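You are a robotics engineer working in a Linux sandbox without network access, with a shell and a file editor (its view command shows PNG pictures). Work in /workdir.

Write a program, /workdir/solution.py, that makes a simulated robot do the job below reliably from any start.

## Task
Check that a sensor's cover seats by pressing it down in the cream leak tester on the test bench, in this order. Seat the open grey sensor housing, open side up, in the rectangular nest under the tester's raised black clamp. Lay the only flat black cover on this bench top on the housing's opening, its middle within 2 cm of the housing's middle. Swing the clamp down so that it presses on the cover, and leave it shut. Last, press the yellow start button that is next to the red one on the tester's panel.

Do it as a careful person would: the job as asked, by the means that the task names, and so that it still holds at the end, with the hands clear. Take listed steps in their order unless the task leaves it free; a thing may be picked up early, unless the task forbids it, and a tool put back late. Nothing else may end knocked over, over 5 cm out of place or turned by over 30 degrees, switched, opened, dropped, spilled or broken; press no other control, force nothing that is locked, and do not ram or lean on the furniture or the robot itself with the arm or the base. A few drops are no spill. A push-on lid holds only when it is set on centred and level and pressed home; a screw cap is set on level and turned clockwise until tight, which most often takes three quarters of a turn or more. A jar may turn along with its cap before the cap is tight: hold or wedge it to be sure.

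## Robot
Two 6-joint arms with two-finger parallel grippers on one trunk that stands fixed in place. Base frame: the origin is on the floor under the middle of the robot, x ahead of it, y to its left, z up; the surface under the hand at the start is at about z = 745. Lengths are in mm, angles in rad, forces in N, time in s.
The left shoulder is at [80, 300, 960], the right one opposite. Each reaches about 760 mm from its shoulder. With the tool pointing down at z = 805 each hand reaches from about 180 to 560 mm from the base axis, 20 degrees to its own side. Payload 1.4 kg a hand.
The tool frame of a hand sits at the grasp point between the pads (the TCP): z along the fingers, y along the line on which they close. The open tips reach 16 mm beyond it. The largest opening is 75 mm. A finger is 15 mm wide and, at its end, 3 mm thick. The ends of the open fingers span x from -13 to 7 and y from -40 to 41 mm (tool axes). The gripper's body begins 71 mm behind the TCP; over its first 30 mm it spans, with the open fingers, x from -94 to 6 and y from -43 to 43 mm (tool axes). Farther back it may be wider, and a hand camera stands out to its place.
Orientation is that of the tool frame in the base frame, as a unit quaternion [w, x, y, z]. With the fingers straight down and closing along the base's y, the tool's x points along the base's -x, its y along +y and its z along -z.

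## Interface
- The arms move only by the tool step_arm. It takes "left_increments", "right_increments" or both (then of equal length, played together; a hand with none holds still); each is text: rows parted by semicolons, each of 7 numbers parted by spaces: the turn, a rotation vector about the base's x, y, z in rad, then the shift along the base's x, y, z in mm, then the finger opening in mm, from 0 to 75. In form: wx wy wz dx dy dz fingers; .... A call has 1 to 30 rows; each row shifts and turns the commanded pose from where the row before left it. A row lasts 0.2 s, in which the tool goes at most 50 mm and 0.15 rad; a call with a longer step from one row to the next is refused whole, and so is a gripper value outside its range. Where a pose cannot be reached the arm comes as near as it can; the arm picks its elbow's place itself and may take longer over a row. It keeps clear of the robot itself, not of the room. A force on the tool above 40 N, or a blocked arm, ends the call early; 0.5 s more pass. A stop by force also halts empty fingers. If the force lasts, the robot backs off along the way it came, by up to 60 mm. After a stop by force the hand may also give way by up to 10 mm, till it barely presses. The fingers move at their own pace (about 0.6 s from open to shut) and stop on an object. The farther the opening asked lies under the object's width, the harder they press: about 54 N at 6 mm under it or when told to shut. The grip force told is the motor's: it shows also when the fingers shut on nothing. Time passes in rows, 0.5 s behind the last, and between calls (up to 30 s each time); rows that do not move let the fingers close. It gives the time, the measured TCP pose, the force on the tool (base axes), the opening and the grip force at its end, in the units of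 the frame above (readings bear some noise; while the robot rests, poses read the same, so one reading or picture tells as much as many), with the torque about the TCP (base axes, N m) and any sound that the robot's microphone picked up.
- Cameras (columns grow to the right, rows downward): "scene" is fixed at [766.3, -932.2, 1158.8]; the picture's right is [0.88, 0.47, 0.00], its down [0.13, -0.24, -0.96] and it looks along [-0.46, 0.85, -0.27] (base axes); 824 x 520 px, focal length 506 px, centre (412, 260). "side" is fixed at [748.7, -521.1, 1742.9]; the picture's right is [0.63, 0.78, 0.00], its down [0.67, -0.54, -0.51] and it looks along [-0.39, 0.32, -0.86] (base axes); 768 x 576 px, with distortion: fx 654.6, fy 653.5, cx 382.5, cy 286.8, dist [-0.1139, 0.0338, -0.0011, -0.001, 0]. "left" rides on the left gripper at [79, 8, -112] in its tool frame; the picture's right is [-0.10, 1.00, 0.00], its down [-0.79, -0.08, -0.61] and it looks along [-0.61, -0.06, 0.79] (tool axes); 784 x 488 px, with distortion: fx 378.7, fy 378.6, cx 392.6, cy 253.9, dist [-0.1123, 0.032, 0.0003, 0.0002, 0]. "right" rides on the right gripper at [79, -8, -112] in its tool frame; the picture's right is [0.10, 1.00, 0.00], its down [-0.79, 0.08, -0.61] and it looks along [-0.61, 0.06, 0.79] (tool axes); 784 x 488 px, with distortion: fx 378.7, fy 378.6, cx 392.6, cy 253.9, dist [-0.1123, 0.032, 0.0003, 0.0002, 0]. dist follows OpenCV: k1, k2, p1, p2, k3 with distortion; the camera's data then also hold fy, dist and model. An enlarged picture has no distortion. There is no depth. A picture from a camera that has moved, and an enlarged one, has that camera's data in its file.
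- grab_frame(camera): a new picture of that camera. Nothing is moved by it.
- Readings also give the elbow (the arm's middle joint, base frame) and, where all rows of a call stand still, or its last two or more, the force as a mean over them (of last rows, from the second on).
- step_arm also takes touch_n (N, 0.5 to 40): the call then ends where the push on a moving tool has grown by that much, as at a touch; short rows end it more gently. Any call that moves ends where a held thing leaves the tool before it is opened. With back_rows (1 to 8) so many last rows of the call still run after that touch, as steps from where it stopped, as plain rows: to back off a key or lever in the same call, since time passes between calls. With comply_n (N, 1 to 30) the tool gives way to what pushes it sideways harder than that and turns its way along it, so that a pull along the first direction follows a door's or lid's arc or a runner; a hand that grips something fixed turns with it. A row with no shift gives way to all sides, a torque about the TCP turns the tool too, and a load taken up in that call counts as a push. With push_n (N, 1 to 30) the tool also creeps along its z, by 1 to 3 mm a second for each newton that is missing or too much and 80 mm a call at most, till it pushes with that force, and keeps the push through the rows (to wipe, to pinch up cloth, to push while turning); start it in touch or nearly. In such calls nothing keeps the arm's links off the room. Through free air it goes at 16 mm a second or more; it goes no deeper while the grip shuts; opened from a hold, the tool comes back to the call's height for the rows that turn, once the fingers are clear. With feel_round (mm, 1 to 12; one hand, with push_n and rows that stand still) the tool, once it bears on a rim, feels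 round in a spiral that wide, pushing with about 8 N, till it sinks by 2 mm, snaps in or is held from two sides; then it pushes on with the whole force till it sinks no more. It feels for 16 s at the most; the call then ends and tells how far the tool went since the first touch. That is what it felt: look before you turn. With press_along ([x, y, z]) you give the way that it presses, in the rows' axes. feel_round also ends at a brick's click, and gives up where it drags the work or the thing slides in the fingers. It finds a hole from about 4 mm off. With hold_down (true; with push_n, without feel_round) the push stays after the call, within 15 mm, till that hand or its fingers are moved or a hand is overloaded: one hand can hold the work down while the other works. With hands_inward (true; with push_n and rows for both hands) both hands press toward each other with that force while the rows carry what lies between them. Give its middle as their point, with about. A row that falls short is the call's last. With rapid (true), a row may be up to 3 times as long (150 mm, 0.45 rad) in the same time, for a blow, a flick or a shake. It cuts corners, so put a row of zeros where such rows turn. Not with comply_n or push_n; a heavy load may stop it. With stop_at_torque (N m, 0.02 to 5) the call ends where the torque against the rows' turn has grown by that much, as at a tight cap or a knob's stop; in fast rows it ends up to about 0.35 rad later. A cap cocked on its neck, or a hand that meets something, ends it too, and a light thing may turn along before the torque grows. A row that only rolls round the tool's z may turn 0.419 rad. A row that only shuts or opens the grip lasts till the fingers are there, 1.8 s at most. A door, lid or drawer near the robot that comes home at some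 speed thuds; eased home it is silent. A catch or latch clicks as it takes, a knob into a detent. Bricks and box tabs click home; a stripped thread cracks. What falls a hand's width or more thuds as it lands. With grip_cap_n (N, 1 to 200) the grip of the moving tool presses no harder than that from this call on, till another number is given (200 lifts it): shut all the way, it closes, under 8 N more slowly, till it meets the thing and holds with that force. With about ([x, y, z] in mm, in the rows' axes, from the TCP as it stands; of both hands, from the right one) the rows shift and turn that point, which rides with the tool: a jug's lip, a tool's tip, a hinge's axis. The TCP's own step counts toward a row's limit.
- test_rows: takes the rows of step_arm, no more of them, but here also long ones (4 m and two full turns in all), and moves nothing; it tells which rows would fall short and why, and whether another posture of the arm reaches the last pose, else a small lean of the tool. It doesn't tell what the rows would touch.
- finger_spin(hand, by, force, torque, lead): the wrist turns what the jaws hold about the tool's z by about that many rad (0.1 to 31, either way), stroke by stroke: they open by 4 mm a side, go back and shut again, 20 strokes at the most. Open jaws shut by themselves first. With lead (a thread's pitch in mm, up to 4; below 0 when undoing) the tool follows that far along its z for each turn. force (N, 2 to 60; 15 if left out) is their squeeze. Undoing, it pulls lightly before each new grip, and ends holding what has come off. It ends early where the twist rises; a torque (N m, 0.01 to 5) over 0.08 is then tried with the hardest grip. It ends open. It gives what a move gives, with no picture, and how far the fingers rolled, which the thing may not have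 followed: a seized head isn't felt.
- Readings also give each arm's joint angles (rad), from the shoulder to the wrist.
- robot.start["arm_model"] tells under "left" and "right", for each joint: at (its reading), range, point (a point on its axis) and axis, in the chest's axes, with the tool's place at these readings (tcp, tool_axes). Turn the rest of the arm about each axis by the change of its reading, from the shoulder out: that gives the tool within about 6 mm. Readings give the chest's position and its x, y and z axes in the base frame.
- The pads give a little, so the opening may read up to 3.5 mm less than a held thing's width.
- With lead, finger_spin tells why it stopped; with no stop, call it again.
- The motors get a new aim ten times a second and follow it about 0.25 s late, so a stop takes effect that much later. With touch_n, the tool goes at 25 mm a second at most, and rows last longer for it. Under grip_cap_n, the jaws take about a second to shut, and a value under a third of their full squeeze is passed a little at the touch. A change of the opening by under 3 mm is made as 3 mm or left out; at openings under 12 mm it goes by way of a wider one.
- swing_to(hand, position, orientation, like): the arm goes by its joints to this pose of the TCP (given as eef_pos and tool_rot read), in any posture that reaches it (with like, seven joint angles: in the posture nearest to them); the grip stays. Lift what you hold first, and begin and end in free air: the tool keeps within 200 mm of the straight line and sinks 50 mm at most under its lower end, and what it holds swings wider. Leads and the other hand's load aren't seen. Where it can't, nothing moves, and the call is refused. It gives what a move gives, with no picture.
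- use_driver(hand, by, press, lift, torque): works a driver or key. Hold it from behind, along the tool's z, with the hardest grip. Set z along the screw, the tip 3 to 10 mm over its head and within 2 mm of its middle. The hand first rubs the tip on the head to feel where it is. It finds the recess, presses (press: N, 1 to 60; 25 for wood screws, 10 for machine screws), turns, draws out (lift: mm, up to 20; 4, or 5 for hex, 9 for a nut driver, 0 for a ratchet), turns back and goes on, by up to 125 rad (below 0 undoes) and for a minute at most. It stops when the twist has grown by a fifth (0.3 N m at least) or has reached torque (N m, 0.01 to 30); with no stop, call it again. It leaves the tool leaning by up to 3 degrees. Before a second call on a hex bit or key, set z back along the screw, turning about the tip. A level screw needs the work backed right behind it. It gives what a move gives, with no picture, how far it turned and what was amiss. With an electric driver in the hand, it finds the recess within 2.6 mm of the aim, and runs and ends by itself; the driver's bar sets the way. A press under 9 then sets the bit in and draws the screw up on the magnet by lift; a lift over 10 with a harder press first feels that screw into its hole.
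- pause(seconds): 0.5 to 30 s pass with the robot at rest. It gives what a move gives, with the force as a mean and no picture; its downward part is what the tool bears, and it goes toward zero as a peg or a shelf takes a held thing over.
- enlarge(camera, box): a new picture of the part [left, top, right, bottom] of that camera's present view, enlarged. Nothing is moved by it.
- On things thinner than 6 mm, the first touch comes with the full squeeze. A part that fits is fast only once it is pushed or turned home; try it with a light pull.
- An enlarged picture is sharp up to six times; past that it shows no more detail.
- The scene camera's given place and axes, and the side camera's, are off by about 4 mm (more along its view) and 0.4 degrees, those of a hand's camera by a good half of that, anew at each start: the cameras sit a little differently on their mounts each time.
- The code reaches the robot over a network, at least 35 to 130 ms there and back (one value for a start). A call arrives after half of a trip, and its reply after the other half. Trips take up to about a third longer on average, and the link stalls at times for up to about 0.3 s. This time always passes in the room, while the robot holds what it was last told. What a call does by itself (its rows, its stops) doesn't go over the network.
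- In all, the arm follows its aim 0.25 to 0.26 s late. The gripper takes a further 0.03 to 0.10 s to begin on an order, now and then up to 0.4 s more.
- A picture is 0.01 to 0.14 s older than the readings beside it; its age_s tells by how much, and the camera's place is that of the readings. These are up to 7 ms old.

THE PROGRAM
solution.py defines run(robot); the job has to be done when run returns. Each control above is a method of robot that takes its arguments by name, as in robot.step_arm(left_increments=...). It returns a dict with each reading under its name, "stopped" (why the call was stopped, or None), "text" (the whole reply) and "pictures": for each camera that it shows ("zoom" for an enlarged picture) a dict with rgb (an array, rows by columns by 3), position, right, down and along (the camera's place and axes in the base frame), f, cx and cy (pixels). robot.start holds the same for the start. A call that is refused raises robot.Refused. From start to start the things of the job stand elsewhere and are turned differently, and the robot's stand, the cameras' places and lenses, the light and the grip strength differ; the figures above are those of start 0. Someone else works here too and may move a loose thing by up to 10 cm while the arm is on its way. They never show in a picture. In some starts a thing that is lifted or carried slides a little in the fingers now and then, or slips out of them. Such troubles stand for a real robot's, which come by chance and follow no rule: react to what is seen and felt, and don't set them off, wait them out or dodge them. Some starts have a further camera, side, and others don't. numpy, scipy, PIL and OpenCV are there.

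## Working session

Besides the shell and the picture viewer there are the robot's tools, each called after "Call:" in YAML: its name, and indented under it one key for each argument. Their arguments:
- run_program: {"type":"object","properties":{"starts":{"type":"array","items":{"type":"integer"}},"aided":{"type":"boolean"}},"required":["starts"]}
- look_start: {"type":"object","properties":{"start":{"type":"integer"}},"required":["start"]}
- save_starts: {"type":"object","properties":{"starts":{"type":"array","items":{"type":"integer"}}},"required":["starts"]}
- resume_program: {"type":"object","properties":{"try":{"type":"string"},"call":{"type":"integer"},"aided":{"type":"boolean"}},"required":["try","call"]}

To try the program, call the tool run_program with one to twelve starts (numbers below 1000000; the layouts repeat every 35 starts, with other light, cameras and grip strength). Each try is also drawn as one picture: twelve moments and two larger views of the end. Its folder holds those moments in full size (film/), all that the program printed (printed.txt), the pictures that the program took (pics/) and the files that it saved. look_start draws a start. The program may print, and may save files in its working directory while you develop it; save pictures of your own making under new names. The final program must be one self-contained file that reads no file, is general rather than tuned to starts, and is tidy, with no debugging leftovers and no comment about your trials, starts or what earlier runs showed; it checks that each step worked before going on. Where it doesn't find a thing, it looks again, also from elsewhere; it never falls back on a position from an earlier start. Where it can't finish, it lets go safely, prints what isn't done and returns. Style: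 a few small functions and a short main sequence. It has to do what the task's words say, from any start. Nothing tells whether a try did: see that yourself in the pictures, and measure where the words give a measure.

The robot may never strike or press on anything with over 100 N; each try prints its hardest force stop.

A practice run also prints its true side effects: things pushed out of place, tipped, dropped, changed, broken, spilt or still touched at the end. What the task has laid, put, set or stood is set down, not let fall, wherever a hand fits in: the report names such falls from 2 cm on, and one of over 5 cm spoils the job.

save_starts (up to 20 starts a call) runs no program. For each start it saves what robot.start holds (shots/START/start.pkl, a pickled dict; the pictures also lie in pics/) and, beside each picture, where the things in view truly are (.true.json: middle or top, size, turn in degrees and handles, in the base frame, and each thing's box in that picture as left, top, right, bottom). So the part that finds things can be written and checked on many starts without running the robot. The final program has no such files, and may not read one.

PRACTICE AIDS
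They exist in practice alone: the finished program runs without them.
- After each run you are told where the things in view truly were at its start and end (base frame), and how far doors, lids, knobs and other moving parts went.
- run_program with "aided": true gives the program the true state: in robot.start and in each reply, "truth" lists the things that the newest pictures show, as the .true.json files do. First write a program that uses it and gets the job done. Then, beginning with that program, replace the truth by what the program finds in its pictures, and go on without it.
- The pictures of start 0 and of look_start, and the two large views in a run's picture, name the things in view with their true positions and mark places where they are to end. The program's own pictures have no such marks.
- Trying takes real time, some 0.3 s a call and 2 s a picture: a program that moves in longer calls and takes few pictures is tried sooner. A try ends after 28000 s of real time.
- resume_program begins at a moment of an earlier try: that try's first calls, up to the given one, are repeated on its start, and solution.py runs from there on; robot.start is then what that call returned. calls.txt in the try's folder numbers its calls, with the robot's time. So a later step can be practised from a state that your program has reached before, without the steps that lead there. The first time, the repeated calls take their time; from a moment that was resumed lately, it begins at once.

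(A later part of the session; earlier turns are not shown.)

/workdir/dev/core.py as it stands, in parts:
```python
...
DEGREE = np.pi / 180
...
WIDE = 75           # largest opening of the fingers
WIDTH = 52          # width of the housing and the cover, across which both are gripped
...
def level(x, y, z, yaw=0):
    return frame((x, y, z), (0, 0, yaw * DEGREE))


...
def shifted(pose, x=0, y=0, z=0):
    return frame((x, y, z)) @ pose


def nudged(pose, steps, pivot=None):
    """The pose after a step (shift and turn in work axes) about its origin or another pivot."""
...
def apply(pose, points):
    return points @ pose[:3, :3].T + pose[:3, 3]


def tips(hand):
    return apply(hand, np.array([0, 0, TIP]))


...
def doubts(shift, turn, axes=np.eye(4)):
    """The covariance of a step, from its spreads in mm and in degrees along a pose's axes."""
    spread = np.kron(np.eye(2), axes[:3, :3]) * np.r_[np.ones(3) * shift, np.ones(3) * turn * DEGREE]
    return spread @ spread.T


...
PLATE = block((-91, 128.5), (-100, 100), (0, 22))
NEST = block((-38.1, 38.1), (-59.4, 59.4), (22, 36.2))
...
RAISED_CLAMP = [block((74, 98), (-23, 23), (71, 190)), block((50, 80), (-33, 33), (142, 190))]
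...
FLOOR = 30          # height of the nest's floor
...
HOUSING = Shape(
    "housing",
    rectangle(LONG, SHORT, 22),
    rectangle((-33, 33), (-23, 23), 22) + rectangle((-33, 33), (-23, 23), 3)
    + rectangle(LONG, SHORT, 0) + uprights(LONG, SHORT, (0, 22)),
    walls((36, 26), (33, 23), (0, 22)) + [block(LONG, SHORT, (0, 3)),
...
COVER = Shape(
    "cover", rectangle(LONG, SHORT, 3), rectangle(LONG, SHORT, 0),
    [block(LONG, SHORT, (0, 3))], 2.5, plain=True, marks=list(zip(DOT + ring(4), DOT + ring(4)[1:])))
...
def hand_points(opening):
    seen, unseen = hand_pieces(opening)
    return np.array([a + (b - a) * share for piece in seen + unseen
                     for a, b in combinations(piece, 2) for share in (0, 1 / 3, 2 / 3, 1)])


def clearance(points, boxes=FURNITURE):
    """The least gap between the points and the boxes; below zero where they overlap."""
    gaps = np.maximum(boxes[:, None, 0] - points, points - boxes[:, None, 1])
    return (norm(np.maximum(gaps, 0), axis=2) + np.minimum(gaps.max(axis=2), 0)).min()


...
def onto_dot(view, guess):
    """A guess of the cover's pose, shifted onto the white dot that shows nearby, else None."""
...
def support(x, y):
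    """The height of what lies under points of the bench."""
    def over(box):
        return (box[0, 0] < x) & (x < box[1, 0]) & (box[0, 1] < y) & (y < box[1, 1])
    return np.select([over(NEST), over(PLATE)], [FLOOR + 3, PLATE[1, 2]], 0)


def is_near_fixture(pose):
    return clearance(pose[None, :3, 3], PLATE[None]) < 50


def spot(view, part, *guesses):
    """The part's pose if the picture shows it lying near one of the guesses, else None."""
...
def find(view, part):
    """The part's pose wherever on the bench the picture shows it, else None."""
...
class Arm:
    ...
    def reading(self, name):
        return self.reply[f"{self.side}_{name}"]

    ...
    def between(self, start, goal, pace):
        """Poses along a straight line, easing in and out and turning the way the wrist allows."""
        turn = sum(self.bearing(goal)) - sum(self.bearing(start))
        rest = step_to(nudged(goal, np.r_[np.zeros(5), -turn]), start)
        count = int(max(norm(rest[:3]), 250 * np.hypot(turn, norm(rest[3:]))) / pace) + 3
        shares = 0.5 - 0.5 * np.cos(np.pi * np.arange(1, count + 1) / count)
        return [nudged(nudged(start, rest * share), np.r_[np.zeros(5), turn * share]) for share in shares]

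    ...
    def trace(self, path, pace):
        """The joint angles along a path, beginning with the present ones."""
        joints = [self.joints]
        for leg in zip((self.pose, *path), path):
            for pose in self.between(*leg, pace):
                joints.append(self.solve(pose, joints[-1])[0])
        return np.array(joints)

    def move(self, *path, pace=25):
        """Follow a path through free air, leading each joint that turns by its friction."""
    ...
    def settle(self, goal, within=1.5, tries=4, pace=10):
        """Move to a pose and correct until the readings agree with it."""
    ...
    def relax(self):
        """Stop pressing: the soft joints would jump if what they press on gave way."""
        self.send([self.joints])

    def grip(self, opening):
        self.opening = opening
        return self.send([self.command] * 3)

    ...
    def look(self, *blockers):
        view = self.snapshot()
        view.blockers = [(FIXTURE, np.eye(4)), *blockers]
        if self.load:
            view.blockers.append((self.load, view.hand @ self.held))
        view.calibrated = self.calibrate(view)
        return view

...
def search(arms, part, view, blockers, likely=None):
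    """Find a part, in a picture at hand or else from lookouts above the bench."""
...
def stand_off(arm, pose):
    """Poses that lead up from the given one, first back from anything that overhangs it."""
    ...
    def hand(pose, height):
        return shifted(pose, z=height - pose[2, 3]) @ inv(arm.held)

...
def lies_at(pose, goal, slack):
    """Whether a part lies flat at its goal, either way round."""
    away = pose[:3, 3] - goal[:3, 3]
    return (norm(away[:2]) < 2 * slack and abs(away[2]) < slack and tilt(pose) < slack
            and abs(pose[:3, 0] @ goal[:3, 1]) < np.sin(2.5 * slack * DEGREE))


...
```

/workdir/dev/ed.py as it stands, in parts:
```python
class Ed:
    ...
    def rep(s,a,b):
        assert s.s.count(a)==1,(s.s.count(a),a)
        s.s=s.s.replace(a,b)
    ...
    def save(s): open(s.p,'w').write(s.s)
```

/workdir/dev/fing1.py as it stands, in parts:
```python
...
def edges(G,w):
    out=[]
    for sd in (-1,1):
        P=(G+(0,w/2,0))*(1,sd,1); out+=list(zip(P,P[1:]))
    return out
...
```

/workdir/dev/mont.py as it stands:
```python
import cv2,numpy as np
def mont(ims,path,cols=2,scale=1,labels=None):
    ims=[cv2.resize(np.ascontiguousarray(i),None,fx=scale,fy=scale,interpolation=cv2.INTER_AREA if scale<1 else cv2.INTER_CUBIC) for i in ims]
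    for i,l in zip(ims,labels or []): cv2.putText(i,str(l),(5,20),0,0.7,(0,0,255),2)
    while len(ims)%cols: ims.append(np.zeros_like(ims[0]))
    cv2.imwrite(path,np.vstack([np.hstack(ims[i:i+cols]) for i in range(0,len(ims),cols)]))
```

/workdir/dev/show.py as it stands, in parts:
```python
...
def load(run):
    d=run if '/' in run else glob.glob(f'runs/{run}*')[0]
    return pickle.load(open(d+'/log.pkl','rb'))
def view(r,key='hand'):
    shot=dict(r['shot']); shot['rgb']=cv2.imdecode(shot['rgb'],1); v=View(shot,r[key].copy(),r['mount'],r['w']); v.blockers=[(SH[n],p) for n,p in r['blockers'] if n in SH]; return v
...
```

```bash
cd /workdir && sed -n 800,1100p dev/core.py; cat dev/debug.py; cat dev/build.sh; cat dev/ed.py
```

```text
# ------------------------------------------------------------------------------------ steps

def survey(arm):
    """Find the fixture, which ties the arm to the work frame. Returns the picture that shows it."""
    places = np.array(list(product(range(-180, 180, 6), range(-350, 350, 6), [0])), float)
    y, yaw = (0, 0) if arm.side == "right" else (260, -30)
    for back, aside, z in ((220, 0, 270), (200, -50, 200), (220, -150, 270), (220, 100, 250)):
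        arm.move(hand_at((-back, y + aside, z), yaw, 12))
        view = arm.snapshot()
        view.blockers = [(FIXTURE, np.eye(4))]
        fits = [fit(view, FIXTURE, guess, doubts((8, 8, 15), 3))
                for guess in likely_poses(view, FIXTURE, places, np.arange(-15, 16, 2.5), 4)]
        fixture, _, quality = max(fits, key=lambda result: result[2], default=(None, None, 0))
        if quality > GOOD_MATCH:
            view.hand = inv(fixture) @ view.hand
            arm.surveyed = arm.calibrate(view)
        if arm.surveyed:
            return view
    raise Trouble("the tester's nest is not to be seen")


def ready(arms, arm):
    """Make room for an arm, and tie it to the work frame before its first use."""
    arms[arm is arms[0]].rest()
    if not arm.surveyed:
        survey(arm)


def search(arms, part, view, blockers, likely=None):
    """Find a part, in a picture at hand or else from lookouts above the bench."""
    right, left = arms
    lookouts = [(right, -220, -60, 270), (left, -230, 260, 270), (right, -220, -260, 270),
                (right, -170, 30, 170), (right, -230, -100, 150), (left, -270, 220, 170),
                (left, -170, 260, 200), (right, -130, -260, 200)]
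    while True:
        pose = None if likely is None else spot(view, part, likely)
        pose = find(view, part) if pose is None else pose
        if pose is not None:
            return pose
        if not lookouts:
            raise Trouble(f"the {part.name} is not to be seen")
        arm, *point = lookouts.pop(0)
        ready(arms, arm)
        arm.travel(hand_at(point, pitch=12))
        view = arm.look(*blockers)


def stand_off(arm, pose):
    """Poses that lead up from the given one, first back from anything that overhangs it."""
    points, rise = hand_points(arm.opening), np.clip(120 - tips(pose)[2], 0, 55)
    for back in (0, 30, 60, 90):
        low, high = shifted(pose, x=-back), shifted(pose, x=-back, z=rise)
        if clearance(apply(high, points)) > 12:
            break
    return low, high


def holds(arm):
    return WIDTH - 6 < arm.reading("gripper_width") < WIDTH + 4


def in_hand(arm, view):
    """Measure how the part lies in the fingers. False if it is no longer there."""
    if not holds(arm):
        return False
    sliding = doubts((7, 1.5, 5), (1.5, 8, 1.5), view.hand)
    pose = match(view, arm.load, view.hand @ arm.held, doubts(1.2, 1.2), sliding)[0]
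    if pose is not None:
        arm.held = inv(view.hand) @ pose
    return True


def take(arm, part, pose, grip, blockers):
    """Grip a part, looking at it again at each stage of the way down."""
    def above():
        return shifted(pose @ grip, z=part.height + 8 - tips(grip)[2])

    arm.opening = opening_at(pose)
    arm.travel(stand_off(arm, above())[1])
    pose = spot(arm.look(*blockers), part, pose)
    if pose is None:
        return False
    arm.move(stand_off(arm, above())[0], above(), pace=20)
    pose = spot(arm.look(*blockers), part, pose)
    if pose is None or not arm.settle(above(), 2):
        return False
    sink = 4 if part.plain and pose[2, 3] < FLOOR else 0     # a thin part is taken off its support
    for within in (3.5, 4.5, 7):
        arm.settle(shifted(pose @ grip, z=-sink), 2, 3, pace=8)
        view = arm.look(*blockers)
        pose = spot(view, part, pose)
        if pose is None:
            return False
        strictness = 1 if not sink else 0.5 if arm.bears() else 1.5
        if norm(step_to(pose @ grip, view.hand)[:3] * (0.7, 0.7, strictness)) < within:
            break
    else:
        return False
    arm.grip(WIDTH - 12)
    arm.load, arm.held = part, inv(grip)
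    if holds(arm):
        arm.move(shifted(arm.pose, z=15), pace=8)
    return in_hand(arm, arm.look(*blockers))


def steer(arm, goal, within, blockers, sink=0):
    """Bring the held part to a pose by sight, or until it bears. False if it was lost."""
    for _ in range(4):
        arm.settle(shifted(goal, z=-sink) @ inv(arm.held), 1.5, 3, pace=8)
        view = arm.look(*blockers)
        if not in_hand(arm, view):
            return False
        miss = norm(step_to(goal, view.hand @ arm.held) * (1, 1, 0.7, 20, 20, 50))
        if miss < within or (sink and arm.bears()):
            break
    return True


def put(arm, goal, blockers):
    """Carry the held part low over the bench to a goal and set it down there."""
    def hand(pose, height):
        return shifted(pose, z=height - pose[2, 3]) @ inv(arm.held)

    on_fixture = goal[2, 3] > 0
    entry, hover = shifted(goal, x=-75 * on_fixture), max(goal[2, 3], NEST[1, 2] * on_fixture) + 7
    arm.move(hand(arm.pose @ arm.held, max(CARRY_HEIGHT, (arm.pose @ arm.held)[2, 3])), pace=15)
    arm.travel(hand(entry, CARRY_HEIGHT))
    if not in_hand(arm, arm.look(*blockers)):
        return False
    arm.settle(hand(entry, hover + 3), 2.5)
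    arm.move(hand(goal, hover + 3), pace=15)
    within = 2 if on_fixture else 6
    for _ in range(3):
        if not (steer(arm, shifted(goal, z=hover - goal[2, 3]), within, blockers)
                and steer(arm, goal, 3.5, blockers, sink=2)):
            return False
        if not on_fixture or (arm.pose @ arm.held)[2, 3] < goal[2, 3] + 4:
            break
        arm.relax()
    return True


def let_go(arm, part):
    """Open the fingers a little, lift them over the part and draw them back."""
    rise = part.height + 8 - tips(inv(arm.held))[2] if arm.load else 15
    arm.relax()
    if arm.load:
        arm.grip(WIDTH + 8)
    arm.load = None
    clear = shifted(arm.pose, z=rise)
    arm.settle(clear, 2, 3, pace=6)
    arm.move(*stand_off(arm, clear), pace=15)
    arm.grip(WIDE)


def lies_at(pose, goal, slack):
    """Whether a part lies flat at its goal, either way round."""
    away = pose[:3, 3] - goal[:3, 3]
    return (norm(away[:2]) < 2 * slack and abs(away[2]) < slack and tilt(pose) < slack
            and abs(pose[:3, 0] @ goal[:3, 1]) < np.sin(2.5 * slack * DEGREE))


def bring(arms, part, goal, view, blockers):
    """Move a part to its goal, taking it up again as often as it needs. Returns where it lies."""
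    pose = search(arms, part, view, blockers)
    for _ in range(8):
        arm, grip, place = plan(arms, part, pose, goal)
        ready(arms, arm)
        placed = take(arm, part, pose, grip, blockers) and put(arm, place, blockers)
        let_go(arm, part)
        pose = search(arms, part, arm.look(*blockers), blockers, place if placed else None)
        if lies_at(pose, goal, 7 if part is COVER else 3.2):
            return pose
    raise Trouble(f"the {part.name} would not stay in its place")


def hook(angle):
    """The pose in which the fingers, astride the clamp's handle, bear on its lever."""
    pitch = 15 + 30 * max(angle, 0) / RAISED
    lift = 16 * np.tan(max(0, pitch + angle - 90) * DEGREE)
    point = apply(clamp_at(angle), np.array([-88, 0, LEVER[1, 2] + lift]))
    return hand_at(point, 0, pitch) @ frame((-7, 0, 0))


def hook_angle(arm):
    """The clamp's angle, judged by where the fingers are that bear on it."""
    return min(np.arange(-10, RAISED + 6, 0.5), key=lambda a: norm(tips(hook(a)) - tips(arm.pose)))


def press(arm, pose, way):
    """Press along a way from a pose, harder step by step till past a click, and ease off again."""
    past = 0
    for _ in range(9):
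        past += arm.clicked
        ahead = way * (way @ (tips(arm.pose) - tips(pose)))
        if not arm.push(shifted(pose, *ahead), force=4 * way) or past == 2:
            break
    arm.relax()


def swing_clamp(arm, angle):
    """Hook the fingers over the lever, swing it down, press it home and lift them off."""
    above = shifted(hook(angle), x=8, z=60 - angle / 4)
    arm.opening, arm.clicked = 28, False
    arm.move(above)
    arm.settle(shifted(above, z=-15), 2.5)
    arm.move(shifted(hook(angle), x=6), pace=10)
    for _ in range(16):
        angle = hook_angle(arm)
        if arm.clicked or angle < 12 or not arm.push(hook(angle - 7), hook(max(angle - 14, 6))):
            break
    press(arm, hook(0), np.array([0, 0, -1]))
    arm.move(shifted(arm.pose, x=-10, z=60), pace=15)


def shut_clamp(arm, blockers):
    """Swing the clamp down until it has clicked home and is seen to stay there."""
    lookout = hand_at((-130, 0, 180), 0, 35)
    arm.travel(lookout)
    angle = clamp_angle(arm.look(*blockers))
    for tries in range(4):
        swing_clamp(arm, RAISED if angle > RAISED - 8 else angle)
        arm.opening = WIDE
        arm.move(lookout)
        angle = clamp_angle(arm.look(*blockers))
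        if angle < 6 and (arm.clicked or tries):
            return
    raise Trouble("the clamp would not stay shut")


def press_start(arm):
    """Find the start button, close in on it by sight and press it until it clicks."""
    for aside, up in ((0, 0), (30, -20), (-30, 20), (0, 0)):
        arm.opening = WIDE
        arm.move(hand_at((PANEL - 110, -35 + aside, 260 + up), 0, 88))
        button = start_button(arm.snapshot())
        if button is None:
            continue
        arm.opening, arm.clicked = 0, False
        arm.move(hand_at(button - (45, 0, 0), 0, 90))
        closer = start_button(arm.snapshot())
        pose = hand_at(button if closer is None else closer, 0, 90)
        arm.settle(shifted(pose, x=-12), 2.5)
        arm.push(pose)
        press(arm, pose, np.array([1, 0, 0]))
        arm.move(shifted(pose, x=-110))
        if arm.clicked:
            return
    raise Trouble("the start button did not click")


def give_up(arm):
    """Set down whatever the arm still holds, right where it is."""
    if arm.load:
        x, y, z = (arm.pose @ arm.held)[:3, 3]
        arm.settle(shifted(arm.pose, z=support(x, y) - z))
        let_go(arm, arm.load)


def run(robot):
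    arms = right, left = Arm(robot, "right"), Arm(robot, "left")
    to_do = ["seat the housing", "lay the cover on it", "shut the clamp", "press start"]
    try:
        overview = survey(right)
        left.stand = right.stand
        housing = bring(arms, HOUSING, level(0, 0, FLOOR, 90), overview, [])
        to_do.pop(0)
        bring(arms, COVER, housing @ level(0, 0, HOUSING.height), overview, [(HOUSING, housing)])
        to_do.pop(0)
        shut_clamp(right, [(HOUSING, housing)])
        to_do.pop(0)
        press_start(right)
    except (Trouble, robot.Refused) as trouble:
        for arm in arms:
            with suppress(robot.Refused):
                give_up(arm)
        print(f"Stopped because {trouble}. Not done: {', '.join(to_do)}.")


# ---- development logging (not part of the final program)
import pickle as _pk, sys as _sys, time as _time, traceback as _tb
np.set_printoptions(precision=1, suppress=True, linewidth=200)
_LOG = []; _OUT = []; _VIEWS = []
def _p(*a): _OUT.append(' '.join(str(x) for x in a))
def _d(T):
    if T is None: return 'None'
    return '(%.1f %.1f %.1f | yaw %.1f tilt %.1f)' % (*T[:3, 3], np.degrees(np.arctan2(-T[0, 1], T[1, 1])), np.degrees(np.arccos(min(1, abs(T[2, 2])))))
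def _short(x):
    if isinstance(x, np.ndarray) and x.shape == (4, 4): return _d(x)
    if isinstance(x, Shape): return x.name
    if isinstance(x, Arm): return x.side
    if isinstance(x, View): return 'v%d' % getattr(x, 'n', -1)
    if isinstance(x, (tuple, list)): return '[' + ', '.join(_short(y) for y in x) + ']'
    if isinstance(x, (float, np.floating)): return '%.2f' % x
    return str(x)
def _wrap(name, enter=False):
    if name not in globals(): return
    f = globals()[name]
    def g(*a, **k):
        if enter: _p('>>', name, *[_short(x) for x in a])
        t = _time.time(); r = f(*a, **k)
        _p('<<' if enter else '  ', name, *([] if enter else [_short(x) for x in a]), '->', _short(r), '%.1fs' % (_time.time() - t) if _time.time() - t > 1.5 else ''); return r
    globals()[name] = g
for _n in ('take', 'put', 'steer', 'let_go', 'bring', 'search', 'shut_clamp', 'press_start', 'swing_clamp', 'press', 'survey'): _wrap(_n, True)
for _n in ('plan', 'find', 'lies_at', 'clamp_angle', 'start_button', 'hook_angle'): _wrap(_n)
_match = match
def match(view, part, guess, *a, **k):
    r = _match(view, part, guess, *a, **k)
    if hasattr(view, 'rec'): view.rec['match'].append((part.name, guess, guess if r[0] is None else r[0], r[1], a, _sys._getframe(1).f_code.co_name))
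    if r[1] > 0.55 or 'find' not in [_sys._getframe(i).f_code.co_name for i in (2, 3, 4)]:
        _p('    match', part.name, _d(r[0]), 'q %.2f' % r[1], 'in tool', None if r[0] is None else (inv(view.hand) @ r[0])[:3, 3])
    return r
_snap = Arm.snapshot
def _snapshot(self):
    v = _snap(self); v.n = len(_VIEWS) + 1
    v.rec = dict(n=v.n, side=self.side, shot=dict(v.shot), hand0=v.hand.copy(), hand=v.hand.copy(), mount=self.mount, w=self.reading('gripper_width'), joints=self.joints, match=[], by=_sys._getframe(2).f_code.co_name, truth=_LAST.get('truth'), blockers=[])
    _VIEWS.append(v.rec); return v
Arm.snapshot = _snapshot
_cal = Arm.calibrate
_fit = fit; _Q = [0]
def fit(*a, **k):
    r = _fit(*a, **k); _Q[0] = r[2]; return r
def _calibrate(self, view):
    h = view.hand.copy(); r = _cal(self, view); s = step_to(view.hand, h)
    view.rec.update(hand=view.hand.copy(), hand0=h, ok=r, q=_Q[0], blockers=[(b.name, p) for b, p in view.blockers])
    _p('  look v%d' % view.n, self.side, _d(view.hand), 'fix q %.2f' % _Q[0], *(('corr', s[:3], s[3:] / DEGREE, 'play', self.play[:3], 'off', self.offsets / DEGREE) if r else ()))
    return r
Arm.calibrate = _calibrate
_move = Arm.move
def _mv(self, *path, **k):
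    r = _move(self, *path, **k); e = step_to(path[-1], self.pose)
    _p('     move', self.side[0], len(path), _d(path[-1]), 'err', e[:3], '%.1f' % (norm(e[3:]) / DEGREE), 'F', np.round(self.reading('ft_force')), 'w', self.reading('gripper_width'), 't', self.reply['clock'])
    return r
Arm.move = _mv
_push = Arm.push
def _ps(self, *path, **k):
    r = _push(self, *path, **k); e = step_to(path[-1], self.pose)
    _p('     push', tips(self.pose), 'err', e[:3], e[3:] / DEGREE, 'F', np.round(self.reading('ft_force')), 'lag', (self.command - self.joints) / DEGREE, 't', self.reply['clock'])
    return r
Arm.push = _ps
_LAST = {}
class _Robot:
    def __init__(s, r): s.r = r; s.start = r.start; s.Refused = r.Refused; s.n = 0
    def __getattr__(s, name):
        f = getattr(s.r, name)
        def g(**k):
            r = f(**k); s.n += 1
            if 'truth' in r: _LAST['truth'] = r['truth']
            heard = [l for l in r['text'].split('\n') if 'heard' in l or 'out of reach' in l]
            if r.get('stopped') or heard: _p('  !! call', s.n, r.get('stopped'), heard)
            _LOG.append((name, k, {a: b for a, b in r.items() if a != 'pictures'})); return r
        return g
_run = run
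def run(robot):
    try: _run(_Robot(robot))
    except Exception: _p(_tb.format_exc()); print(_tb.format_exc()[-600:])
    open('trace.txt', 'w').write('\n'.join(_OUT) + '\n')
    for v in _VIEWS: v['shot']['rgb'] = cv2.imencode('.png', v['shot']['rgb'])[1]
    _pk.dump(dict(views=_VIEWS, calls=_LOG, start={k: v for k, v in robot.start.items() if k != 'pictures'}), open('log.pkl', 'wb'))
#!/bin/sh
cd /workdir && cat dev/core.py dev/debug.py > solution.py && python3 -c "import solution"
class Ed:
    def __init__(s,p='dev/core.py'): s.p=p; s.s=open(p).read()
    def rep(s,a,b):
        assert s.s.count(a)==1,(s.s.count(a),a)
        s.s=s.s.replace(a,b)
    def between(s,a,b,new):
        assert s.s.count(a)==1,(s.s.count(a),a)
        i=s.s.index(a); j=s.s.index(b,i) if b else len(s.s); s.s=s.s[:i]+new+s.s[j:]
    def save(s): open(s.p,'w').write(s.s)
```

```bash
cd /workdir && cp dev/core.py dev/core_v4.py && python3 dev/sm.py 020; cat dev/br.sh; cat dev/show.py; sed -n '/>> let_go/,/<< let_go/p' runs/020_start21/trace.txt | cut -c1-220; echo; sed -n '/>> let_go/,/<< let_go/p' runs/020_start17/trace.txt | cut -c1-220
```

```text
020_start11 Trh(-90,337,3 p10)4 P4 s1 Trc(-147,-326,-1 p0)4 P4 C B
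020_start15 Tlh(-52,322,0 p10)4 P4 Trh(-108,171,2)4 P3 Trc(-161,-83,-0 p1)4 P6 C B
020_start16 Trh(-150,295,3)4 P3 Trc(-176,-198,-0 p1)4 P7 C B
020_start17 Trh(-120,159,1)2! Trh(-38,180,-1 p20)4 P4 Trh(-4,3,33)4 P4 Trc(-142,-233,-1 p1)4 P3 C B
020_start18 Tlh(-92,282,-1)2! Trh(-147,219,-2)4 P4 Trc(-94,-245,-1 p1)4 P5 Trc(-4,-6,65 p1)1!
020_start19 Tlh(-119,271,2)4 P4 Trh(-109,174,-4 p10)4 P3 Trc(-46,-298,-1 p0)4 P5 C B
020_start20 Trh(-78,188,4)4 P6 Trc(-68,-185,-0 p1)4 P3 C B
020_start21 Tlh(-62,220,-0)4 P3 Trh(-108,171,-4 p10)4 P4 Trc(-170,-281,0 p0)4 P6 C B
020_start22 Trh(-85,237,2 p10)2! Tlh(-54,289,6 p10)5 P3 Trh(-108,206,0)4 P4 Trc(-82,-280,-2 p0)4 P3 C B
020_start23 Trh(-159,169,2)4 P5 Trc(-65,-178,-2 p0)2! Trc(-147,-233,2 p0)4 P3 C B
#!/bin/sh
# brief trace: no moves
grep -v "^     move\|^     push\|lies_at\|hook_angle" runs/$1/trace.txt | sed -e 's/ corr .*//' -e 's/\[\[housing.*//' -e 's/\[right, left\] //' | cut -c1-150
import sys,pickle,glob; sys.path.insert(0,'dev')
from core import *
import core
from mont import mont
SH=dict(clamp=CLAMP,fixture=FIXTURE,housing=HOUSING,cover=COVER)
def load(run):
    d=run if '/' in run else glob.glob(f'runs/{run}*')[0]
    return pickle.load(open(d+'/log.pkl','rb'))
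def view(r,key='hand'):
    shot=dict(r['shot']); shot['rgb']=cv2.imdecode(shot['rgb'],1); v=View(shot,r[key].copy(),r['mount'],r['w']); v.blockers=[(SH[n],p) for n,p in r['blockers'] if n in SH]; return v
def over(im,v,shape,pose,col):
    s=v.visible(shape,pose)
    if len(s):
        for p in v.traces(s,pose)[0]: im[int(round(p[1])),int(round(p[0]))]=col
def picture(r):
    v=view(r); im=v.shot['rgb'][...,::-1].copy(); over(im,v,FIXTURE,np.eye(4),(0,255,255) if r.get('ok') else (255,128,0))
    if r['match']:
        m=max(r['match'],key=lambda m:m[3]); over(im,v,SH[m[0]],m[2],(0,0,255))
    return im
if __name__=='__main__':
    L=load(sys.argv[1]); ns=[int(a) for a in sys.argv[2:]]
    mont([picture(L['views'][n-1]) for n in ns],'dev/m1.png',2 if len(ns)<=4 else 3,1 if len(ns)<=4 else 0.68,ns)
>> let_go left housing
     move l 1 (-111.9 175.7 45.6 | yaw -19.6 tilt 0.1) err [ 1.2 -0.8  4. ] 0.5 F [ 0. -1. -3.] w 60.1 t 56.7
     move l 1 (-111.9 175.7 45.6 | yaw -19.6 tilt 0.1) err [-2.2  0.8 -2.9] 0.5 F [ 6. -4. -2.] w 60.1 t 57.9
     move l 1 (-111.9 175.7 45.6 | yaw -19.6 tilt 0.1) err [-0.2  0.1 -1.9] 0.2 F [ 4. -3. -1.] w 60.1 t 59.0
     move l 2 (-111.9 175.7 100.6 | yaw -19.6 tilt 0.1) err [ 2.  -1.1  5.1] 0.6 F [ 0.  1. -2.] w 60.1 t 61.8
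<< let_go -> None 14.9s
>> let_go right housing
     move r 1 (0.1 -4.4 77.8 | yaw -90.4 tilt 10.9) err [-0.1  2.  20.4] 1.0 F [-0. -0. -9.] w 54.3 t 134.1
     move r 1 (0.1 -4.4 77.8 | yaw -90.4 tilt 10.9) err [ 0.3  1.9 20.1] 1.3 F [ -2.   0. -14.] w 54.3 t 135.9
     move r 1 (0.1 -4.4 77.8 | yaw -90.4 tilt 10.9) err [-0.2  2.7 19.9] 2.0 F [-10.   0. -20.] w 54.3 t 137.6
     move r 2 (-29.9 -4.4 132.8 | yaw -90.4 tilt 10.9) err [ 1.1 -2.2 -1. ] 3.4 F [ 0.  0. -2.] w 60.1 t 141.0
<< let_go -> None 23.3s
>> let_go right cover
     move r 1 (-0.4 3.8 84.7 | yaw -91.6 tilt 2.0) err [ 2.  -0.5  4.3] 0.5 F [ 9.  2. -0.] w 59.7 t 205.6
     move r 1 (-0.4 3.8 84.7 | yaw -91.6 tilt 2.0) err [1.5 0.9 0.9] 0.5 F [-12.  -4.  -2.] w 59.7 t 206.7
     move r 1 (-0.4 3.8 84.7 | yaw -91.6 tilt 2.0) err [ 1.2  1.1 -0.5] 0.4 F [-9. -2. -2.] w 59.7 t 207.9
     move r 2 (-30.4 3.8 136.0 | yaw -91.6 tilt 2.0) err [0.8 0.5 4.7] 0.4 F [5. 1. 0.] w 59.8 t 210.8
<< let_go -> None 13.2s

>> let_go right housing
     move r 1 (-121.5 158.0 58.7 | yaw 13.4 tilt 0.5) err [0.3 1.5 3.7] 0.3 F [ 3.  3. -3.] w 74.9 t 18.8
     move r 1 (-121.5 158.0 58.7 | yaw 13.4 tilt 0.5) err [-1.4 -1.6 -3.1] 0.3 F [ 7.  6. -1.] w 74.9 t 20.0
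     move r 1 (-121.5 158.0 58.7 | yaw 13.4 tilt 0.5) err [ 0.9  0.3 -0.2] 0.1 F [ 3.  2. -1.] w 74.9 t 21.2
     move r 2 (-121.5 158.0 113.7 | yaw 13.4 tilt 0.5) err [1.  0.3 1.4] 0.2 F [-5. -3. -1.] w 74.9 t 24.1
<< let_go -> None 11.8s
>> let_go right housing
     move r 1 (2.4 -5.3 79.6 | yaw 89.5 tilt 20.2) err [ 3.   1.7 14.8] 1.1 F [ 4.  1. -7.] w 60.4 t 74.2
     move r 1 (2.4 -5.3 79.6 | yaw 89.5 tilt 20.2) err [ 4.1  1.7 13.5] 1.8 F [ 7.  2. -9.] w 60.4 t 75.8
     move r 1 (2.4 -5.3 79.6 | yaw 89.5 tilt 20.2) err [ 3.5  2.5 12.1] 1.7 F [  6.   2. -12.] w 60.4 t 77.4
     move r 2 (-27.6 -5.3 134.6 | yaw 89.5 tilt 20.2) err [ 0.9 -1.8  3.8] 1.1 F [-0. -1. -2.] w 60.1 t 80.5
<< let_go -> None 16.3s
>> let_go right housing
     move r 1 (2.1 -1.7 81.2 | yaw -90.0 tilt 0.5) err [1.5 0.4 5.4] 0.8 F [-1. -1. -2.] w 60.1 t 132.3
     move r 1 (2.1 -1.7 81.2 | yaw -90.0 tilt 0.5) err [-0.1 -0.   1.5] 0.3 F [ 2.  0. -2.] w 60.1 t 133.6
     move r 2 (-27.9 -1.7 136.0 | yaw -90.0 tilt 0.5) err [-0.1  0.4  2.9] 0.4 F [ 1. -0. -2.] w 60.1 t 136.8
<< let_go -> None 13.1s
>> let_go right cover
     move r 1 (2.2 -0.1 81.9 | yaw -90.1 tilt 2.1) err [2.4 0.5 6.1] 0.7 F [-2.  0. -0.] w 59.7 t 177.2
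     move r 1 (2.2 -0.1 81.9 | yaw -90.1 tilt 2.1) err [1.7 0.4 3.5] 0.6 F [-2.  0. -2.] w 59.7 t 178.6
     move r 1 (2.2 -0.1 81.9 | yaw -90.1 tilt 2.1) err [ 1.8 -1.6  3.4] 0.6 F [ 4.  1. -3.] w 59.7 t 179.8
     move r 2 (-27.8 -0.1 136.0 | yaw -90.1 tilt 2.1) err [1.  0.6 3.3] 0.7 F [ 1.  0. -1.] w 59.7 t 182.9
<< let_go -> None 13.4s
```

View /workdir/runs/020_start21/film.png

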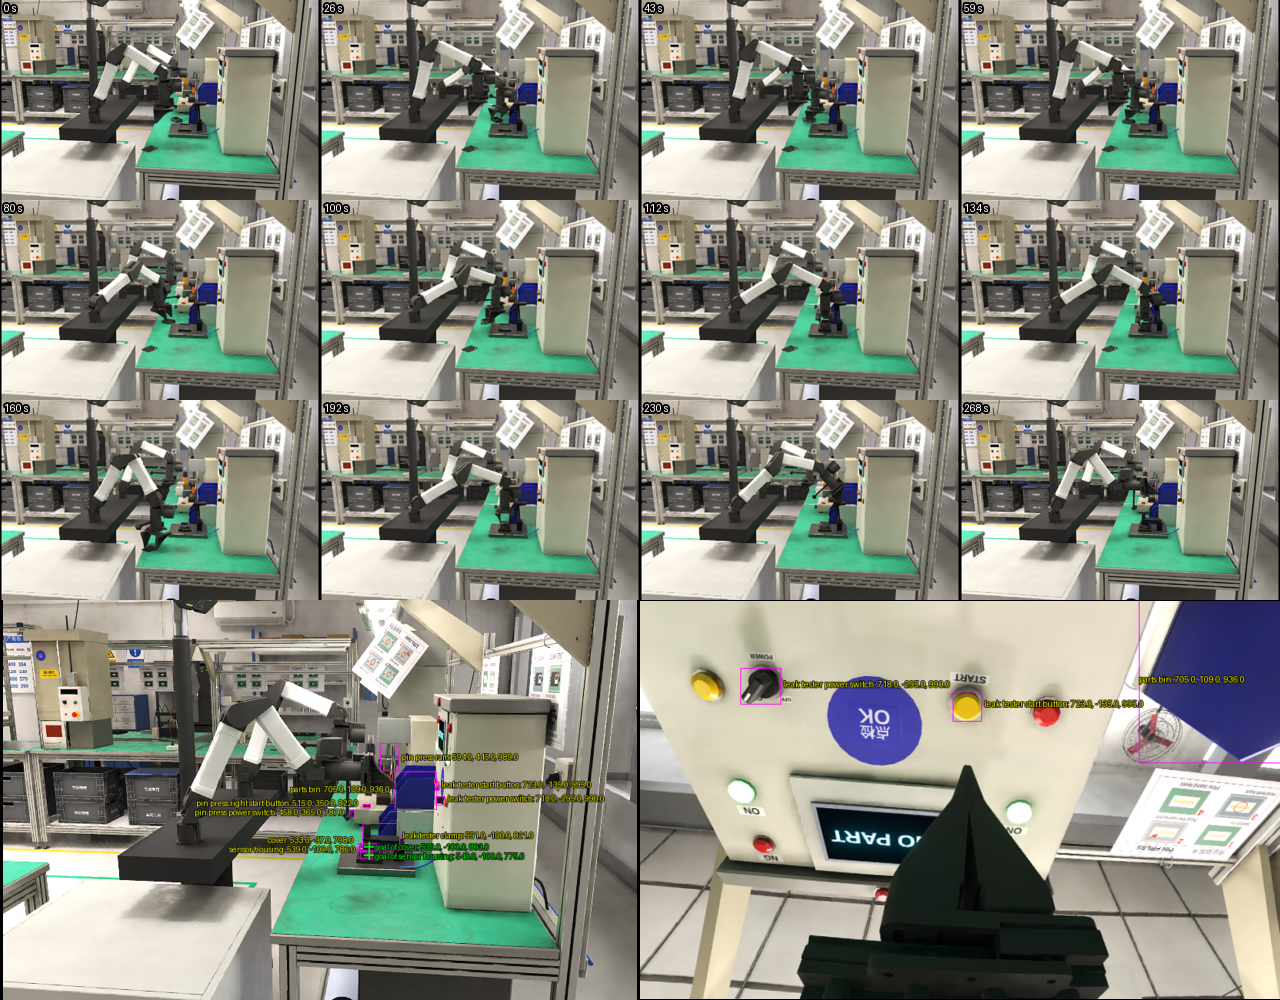

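```bash
cd /workdir && cat dev/dot.py; cat > dev/fq2.py <<'E'
import sys,glob,re; import numpy as np
rows=[]
for f in sorted(glob.glob('runs/020*/trace.txt')):
    for l in open(f):
        m=re.search(r'look v(\d+) (\w+) \((.*?)\|.*fix q ([-\d.]+)(?: corr \[(.*?)\])?',l)
        if m:
            c=np.array(m[5].split(),float) if m[5] else None
            rows.append((f.split('/')[1],int(m[1]),float(m[4]),None if c is None else np.linalg.norm(c)))
q=np.array([r[2] for r in rows]); print(len(q),np.histogram(q,[-1,0.01,.3,.4,.5,.55,.6,.65,.68,.72,.76,.8,.9,1.01]))
for r in rows:
    if r[3] is not None and (r[3]>7): print(r)
E
python3 dev/fq2.py; cat dev/fq.py; grep -n -A14 "let_go right cover" runs/020_start18/trace.txt | cut -c1-170 | head -40
```

```text
import sys,re; sys.path.insert(0,'dev')
from show import *
np.set_printoptions(precision=1,suppress=True,linewidth=200)
for d in sorted(glob.glob('runs/020*')+glob.glob('runs/019*')):
    L=load(d); V=L['views']; T=open(d+'/trace.txt').read()
    k=[i for i,v in enumerate(V) if v['by']=='steer' and v['match'] and v['match'][0][0]=='cover']
    if not k: continue
    i=k[-1]; m=V[i]['match'][-1]; g=level(0,0,52.5,np.degrees(np.arctan2(m[2][1,0],m[2][0,0])))
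    out=[]
    for r in V[i:i+3]+([V[26],V[29],V[30]] if '18' in d else []):
        p=onto_dot(view(r),g); o=onto_dot(view(r),g@HALF_TURN); out.append(f"{r['by'][:5]} {None if p is None else p[:2,3]}"+('' if o is None else f' OTHER {o[:2,3]}'))
    print(d[5:],*out)
285 (array([106,   0,   0,   0,   1,   0,   3,   1,  10,  22,  30,  80,  32]), array([-1.  ,  0.01,  0.3 ,  0.4 ,  0.5 ,  0.55,  0.6 ,  0.65,  0.68,
        0.72,  0.76,  0.8 ,  0.9 ,  1.01]))
('020_start15', 12, 0.77, np.float64(9.065870063044143))
('020_start15', 23, 0.9, np.float64(7.032069396699665))
('020_start21', 32, 0.77, np.float64(7.4114775854751125))
('020_start23', 2, 0.84, np.float64(8.593602271457529))
import sys; sys.path.insert(0,'dev')
from show import *
from multiprocessing import Pool
np.set_printoptions(precision=1,suppress=True,linewidth=200)
def job(d):
    L=load(d); out=[]
    for r in L['views']:
        if 0<r.get('q',0)<0.68:
            v=view(r,'hand0'); f,n,q=fit(v,FIXTURE,np.eye(4),doubts(4,1),v.hand[:3,3]); s=step_to(inv(f)@v.hand,v.hand)
            out.append((q,d[5:],r['n'],len(v.visible(FIXTURE,np.eye(4)))/len(FIXTURE.edges),s[:3],s[3:]/DEGREE,np.sqrt(np.diag(n))[:3]))
    return out,[r.get('q',0) for r in L['views']]
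with Pool(8) as p: R=p.map(job,sorted(glob.glob('runs/019*')+glob.glob('runs/020*')+glob.glob('runs/015*')))
print(np.histogram(sum([r[1] for r in R],[]),[0,.01,.4,.5,.55,.6,.65,.68,.72,.8,1])[0])
for o in sorted(sum([r[0] for r in R],[]),key=lambda o:o[0]): print('%.2f %s v%d seen %.2f'%o[:4],*o[4:])
150:>> let_go right cover
151-     move r 1 (0.7 -0.2 81.3 | yaw 90.8 tilt 1.9) err [2.8 1.7 5.3] 0.7 F [-1.  0. -3.] w 59.7 t 156.7
152-     move r 1 (0.7 -0.2 81.3 | yaw 90.8 tilt 1.9) err [3.1 1.5 3.6] 0.7 F [-5. -2. -5.] w 59.9 t 158.1
153-     move r 1 (0.7 -0.2 81.3 | yaw 90.8 tilt 1.9) err [3.  0.5 2.9] 0.7 F [-3. -1. -6.] w 59.9 t 159.2
154-     move r 2 (-29.3 -0.2 136.0 | yaw 90.8 tilt 1.9) err [3.  2.2 2.9] 0.4 F [ 1. -0. -3.] w 59.7 t 162.2
155-<< let_go -> None 12.9s
156-  look v24 right (-30.8 -3.7 133.8 | yaw 90.4 tilt 1.7) fix q 0.75 corr [ 1.1 -1.1 -0.6] [ 0.4 -0.5 -0.4] play [ 1.4 -0.9 -0.3] off [ 0.1  0.3 -0.3  4.5  0.2 -0.8]
157->> search [right, left] cover v24 [[housing, (0.5 -1.1 31.1 | yaw 89.9 tilt 0.6)]] (0.6 -1.3 53.1 | yaw 89.9 tilt 0.6)
158-    match cover (-3.6 -6.4 65.3 | yaw 90.4 tilt 7.0) q 0.82 in tool [  3.1 -29.2  67.6]
159-<< search -> (-3.6 -6.4 65.3 | yaw 90.4 tilt 7.0) 
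160-   lies_at (-3.6 -6.4 65.3 | yaw 90.4 tilt 7.0) (0.6 -1.3 53.1 | yaw 89.9 tilt 0.6) 7 -> False 
161-   plan [right, left] cover (-3.6 -6.4 65.3 | yaw 90.4 tilt 7.0) (0.6 -1.3 53.1 | yaw 89.9 tilt 0.6) -> [right, (-0.0 0.0 17.0 | yaw -0.0 tilt 0.0), (0.6 -1.3 53.1 | 
162->> take right cover (-3.6 -6.4 65.3 | yaw 90.4 tilt 7.0) (-0.0 0.0 17.0 | yaw -0.0 tilt 0.0) [[housing, (0.5 -1.1 31.1 | yaw 89.9 tilt 0.6)]]
163-     move r 1 (-33.3 -4.4 135.9 | yaw 90.4 tilt 7.0) err [-0.5 -1.1 -4.1] 0.9 F [-4. -3.  0.] w 63.6 t 168.4
164-  look v25 right (-32.9 -2.5 140.4 | yaw 90.6 tilt 6.2) fix q 0.79 corr [-0.1  0.8  0.4] [ 0.1 -0.1 -0.1] play [ 1.2 -0.1  0.1] off [ 0.1  0.3 -0.3  4.5  0.2 -0.8]
--
167:>> let_go right cover
168-     move r 1 (-33.8 -2.9 153.8 | yaw 90.6 tilt 6.3) err [1.4 1.3 4.2] 0.7 F [-1. -0. -2.] w 63.6 t 171.0
169-     move r 1 (-33.8 -2.9 153.8 | yaw 90.6 tilt 6.3) err [-0.   0.5  1.3] 0.2 F [ 2.  0. -1.] w 63.6 t 172.2
170-     move r 2 (-33.8 -2.9 153.8 | yaw 90.6 tilt 6.3) err [-1.  -0.5 -2.2] 0.6 F [ 5.  2. -0.] w 63.6 t 174.0
171-<< let_go -> None 6.8s
172-  look v26 right (-32.6 -2.4 156.3 | yaw 90.7 tilt 6.1) fix q 0.80 corr [ 0.5  0.1 -0.5] [-0.   0.1  0. ] play [ 1.5 -0.  -0.3] off [ 0.1  0.4 -0.2  4.4  0.1 -0.8]
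173->> search [right, left] cover v26 [[housing, (0.5 -1.1 31.1 | yaw 89.9 tilt 0.6)]] None
174-   find v26 cover -> None 
175-     move r 1 (-223.3 -60.0 285.7 | yaw -0.0 tilt 12.0) err [ 1.6  0.6 -0.5] 0.3 F [ 2. -0.  2.] w 74.7 t 181.6
176-  look v27 right (-228.6 -60.4 286.6 | yaw 0.2 tilt 13.1) fix q 0.92 corr [-3.7  0.2  0.5] [-0.  -0.9  0.1] play [-1.3  0.1  0.3] off [ 0.1  0.3 -0.4  4.6  0.1 -0.9]
177-   find v27 cover -> None 
178-     move r 1 (-122.6 -152.7 183.4 | yaw 1.0 tilt 3.3) err [3.2 1.5 0.5] 0.3 F [-3.  1. -1.] w 74.7 t 185.4
179-     move l 1 (-233.3 260.0 285.7 | yaw -0.0 tilt 12.0) err [0.4 0.4 2.5] 0.6 F [-1.  3. -4.] w 75.0 t 188.8
180-  look v28 left (-231.6 262.2 284.1 | yaw -0.6 tilt 11.3) fix q 0.94 corr [2.2 2.6 1. ] [-0.2  0.3 -0.3] play [0.6 0.8 0.1] off [ 0.  -0.   0.   0.5 -0.7 -0.3]
181-   find v28 cover -> None 
```

```bash
cd /workdir && for d in runs/019* runs/020*; do echo -n "$(basename $d) "; grep -B1 "<< take -> True" $d/trace.txt | grep "match housing" | sed 's/.*in tool//' | tr '\n' ' '; echo; done
```

```text
019_start10  [-0.2  2.3 25.9] 
019_start11  [-1.7 -0.3 26.6] 
019_start12  [-0.4 -2.1 27.1]  [-2.4  2.  26.8] 
019_start13  [-0.6 -2.2 24.7]  [-2.2  0.6 30.8] 
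019_start14  [ 0.3  2.9 27.4]  [-3.3 -2.4 24.1] 
019_start7  [-0.  -0.7 28.4]  [-2.  -1.8 27.2] 
019_start8  [ 8.  -0.8 28.4] 
019_start9  [ 0.6 -0.5 24.8]  [ 0.8  0.2 26.3] 
020_start11  None 
020_start15  [ 2.9  0.  28.1]  [-2.2  0.6 24.7] 
020_start16  [-0.3  0.5 27.3] 
020_start17  [ 3.3 -0.  26.4]  [ 1.2  0.1 26.3] 
020_start18  [-0.5  0.1 26.8] 
020_start19  [-0.3 -0.  27.2]  [-3.2  0.2 26.8] 
020_start20  [ 0.8  0.1 28.2] 
020_start21  [-1.7 -0.  25.9]  [-0.3  0.1 24.7] 
020_start22  [ 3.4 -0.1 26.1]  [ 1.   0.2 24.6] 
020_start23  [-2.4  0.  24.9] 
```

```bash
cd /workdir && diff -q dev/core.py dev/core_v4.py; cat > dev/e21.py <<'E'
import sys; sys.path.insert(0,'dev')
from ed import Ed
e=Ed()
e.rep('''def match(view, part, guess, likely, possible=None):''','''def shows_dot(view, part, pose, slack):
    """Whether the part is the cover and has its dot where a pose on the fixture would put it.

    Against the dark fixture the dot is a surer sign than the cover's edges.
    """
    found = onto_dot(view, pose) if part is COVER and is_near_fixture(pose) else None
    return found is not None and norm(found[:3, 3] - pose[:3, 3]) < slack


def match(view, part, guess, likely, possible=None):''')
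e.rep('''def support(x, y):
    """The height of what lies under points of the bench."""
    def over(box):
        return (box[0, 0] < x) & (x < box[1, 0]) & (box[0, 1] < y) & (y < box[1, 1])
    return np.select([over(NEST), over(PLATE)], [FLOOR + 3, PLATE[1, 2]], 0)
''','''def support(part, x, y):
    """The height at which a part would come to lie at points of the bench."""
    def over(box):
        return (box[0, 0] < x) & (x < box[1, 0]) & (box[0, 1] < y) & (y < box[1, 1])

    in_nest = FLOOR + (HOUSING.height if part is COVER else 3)
    return np.select([over(NEST), over(PLATE)], [in_nest, PLATE[1, 2]], 0)
''')
e.rep("np.c_[x, y, support(x, y)]","np.c_[x, y, support(part, x, y)]")
e.rep("z=support(x, y) - z))","z=support(arm.load, x, y) - z))")
e.rep('''        if quality < GOOD_MATCH:
            return False
        seen, self.play = inv(fixture) @ view.hand, np.zeros(6)
''','''        seen = inv(fixture) @ view.hand
        if quality < FAIR_MATCH + 0.01 * norm(seen[:3, 3] - view.hand[:3, 3]):
            return False
        self.play = np.zeros(6)
''')
e.rep('''HALF_TURN = np.diag([-1.0, -1, 1, 1])
GOOD_MATCH = 0.68   # share of those that the picture has to show
''','''GOOD_MATCH = 0.68   # share of those that the picture has to show
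FAIR_MATCH = 0.59   # the same for a shape that is right where it was expected
HALF_TURN = np.diag([-1.0, -1, 1, 1])
''')
e.rep("(1 if part.plain else 11)","(1 if part.plain else 13)")
e.rep('''def search(arms, part, view, blockers, likely=None):
    """Find a part, in a picture at hand or else from lookouts above the bench."""''','''def search(arms, part, view, blockers, likely=()):
    """Find a part, in a picture at hand or else from lookouts; likely poses are tried first."""''')
e.rep('''        pose = None if likely is None else spot(view, part, likely)
        pose = find(view, part) if pose is None else pose
''','''        pose = next((guess for guess in likely if shows_dot(view, part, guess, 7)), None)
        pose = spot(view, part, *likely) if pose is None else pose
        pose = find(view, part) if pose is None else pose
''')
e.rep('''        pose = search(arms, part, arm.look(*blockers), blockers, place if placed else None)
''','''        likely = [place, place @ HALF_TURN] + [pose] * (not placed)
        pose = search(arms, part, arm.look(*blockers), blockers, likely)
''')
e.rep('''    sliding = doubts((7, 1.5, 5), (1.5, 8, 1.5), view.hand)
    pose = match(view, arm.load, view.hand @ arm.held, doubts(1.2, 1.2), sliding)[0]
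    if pose is not None:
        arm.held = inv(view.hand) @ pose
    return True
''','''    pose = view.hand @ arm.held
    if not shows_dot(view, arm.load, pose, 1.5):
        sliding = doubts((7, 1.5, 5), (1.5, 8, 1.5), view.hand)
        pose = match(view, arm.load, pose, doubts(1.2, 1.2), sliding)[0]
    if pose is not None:
        arm.held = inv(view.hand) @ pose
    return True
''')
e.between("def let_go(arm, part):","def lies_at(",'''def open_round(arm):
    """Open the fingers a little; tips that jam between the nest's walls are first lifted out."""
    arm.grip(WIDTH + 8)
    if arm.reading("gripper_width") < WIDTH + 5:
        arm.grip(WIDTH + 1)
        arm.settle(shifted(arm.pose, z=6), 2, 3, pace=6)
        arm.grip(WIDTH + 8)


def let_go(arm, part):
    """Open the fingers, lift them over the part, leaning away from the clamp, and draw back."""
    rise = part.height + 8 - tips(inv(arm.held))[2] if arm.load else 15
    arm.relax()
    clear = shifted(arm.pose, z=rise)
    if arm.load:
        open_round(arm)
    arm.load = None
    if clearance(apply(clear, hand_points(arm.opening)), np.array(RAISED_CLAMP)) < 6:
        clear = nudged(clear, np.array([0, 0, 0, 0, -7 * DEGREE, 0]), tips(clear))
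    arm.settle(clear, 2, 3, pace=6)
    arm.move(*stand_off(arm, clear), pace=15)
    arm.grip(WIDE)


''')
e.save()
E
python3 dev/e21.py && sh dev/build.sh && cat > dev/dot2.py <<'E'
import sys,re; sys.path.insert(0,'dev')
from show import *
from multiprocessing import Pool
np.set_printoptions(precision=1,suppress=True,linewidth=200)
# false dots at the goal in pictures taken while the cover was not on the housing
def job(d):
    L=load(d); V=L['views']
    k=[i for i,v in enumerate(V) if v['by']=='steer' and v['match'] and v['match'][0][0]=='cover']
    if not k: return []
    out=[]
    for r in V[:k[0]-1]:
        v=view(r)
        for yaw in (90,-90):
            p=onto_dot(v,level(0,0,52,yaw))
            if p is not None: out.append((round(float(norm(p[:2,3])),1),d[5:],r['n'],r['by']))
    return out
with Pool(8) as p: R=sum(p.map(job,sorted(glob.glob('runs/020*')+glob.glob('runs/019*'))),[])
print(len(R),sorted(R)[:15])
E
python3 dev/dot2.py
```

```text
6 [(20.8, '019_start9', 16, 'steer'), (20.9, '020_start21', 16, 'steer'), (21.8, '020_start17', 20, 'steer'), (22.1, '019_start12', 16, 'steer'), (22.6, '019_start7', 19, 'bring'), (22.6, '020_start17', 22, 'bring')]
```

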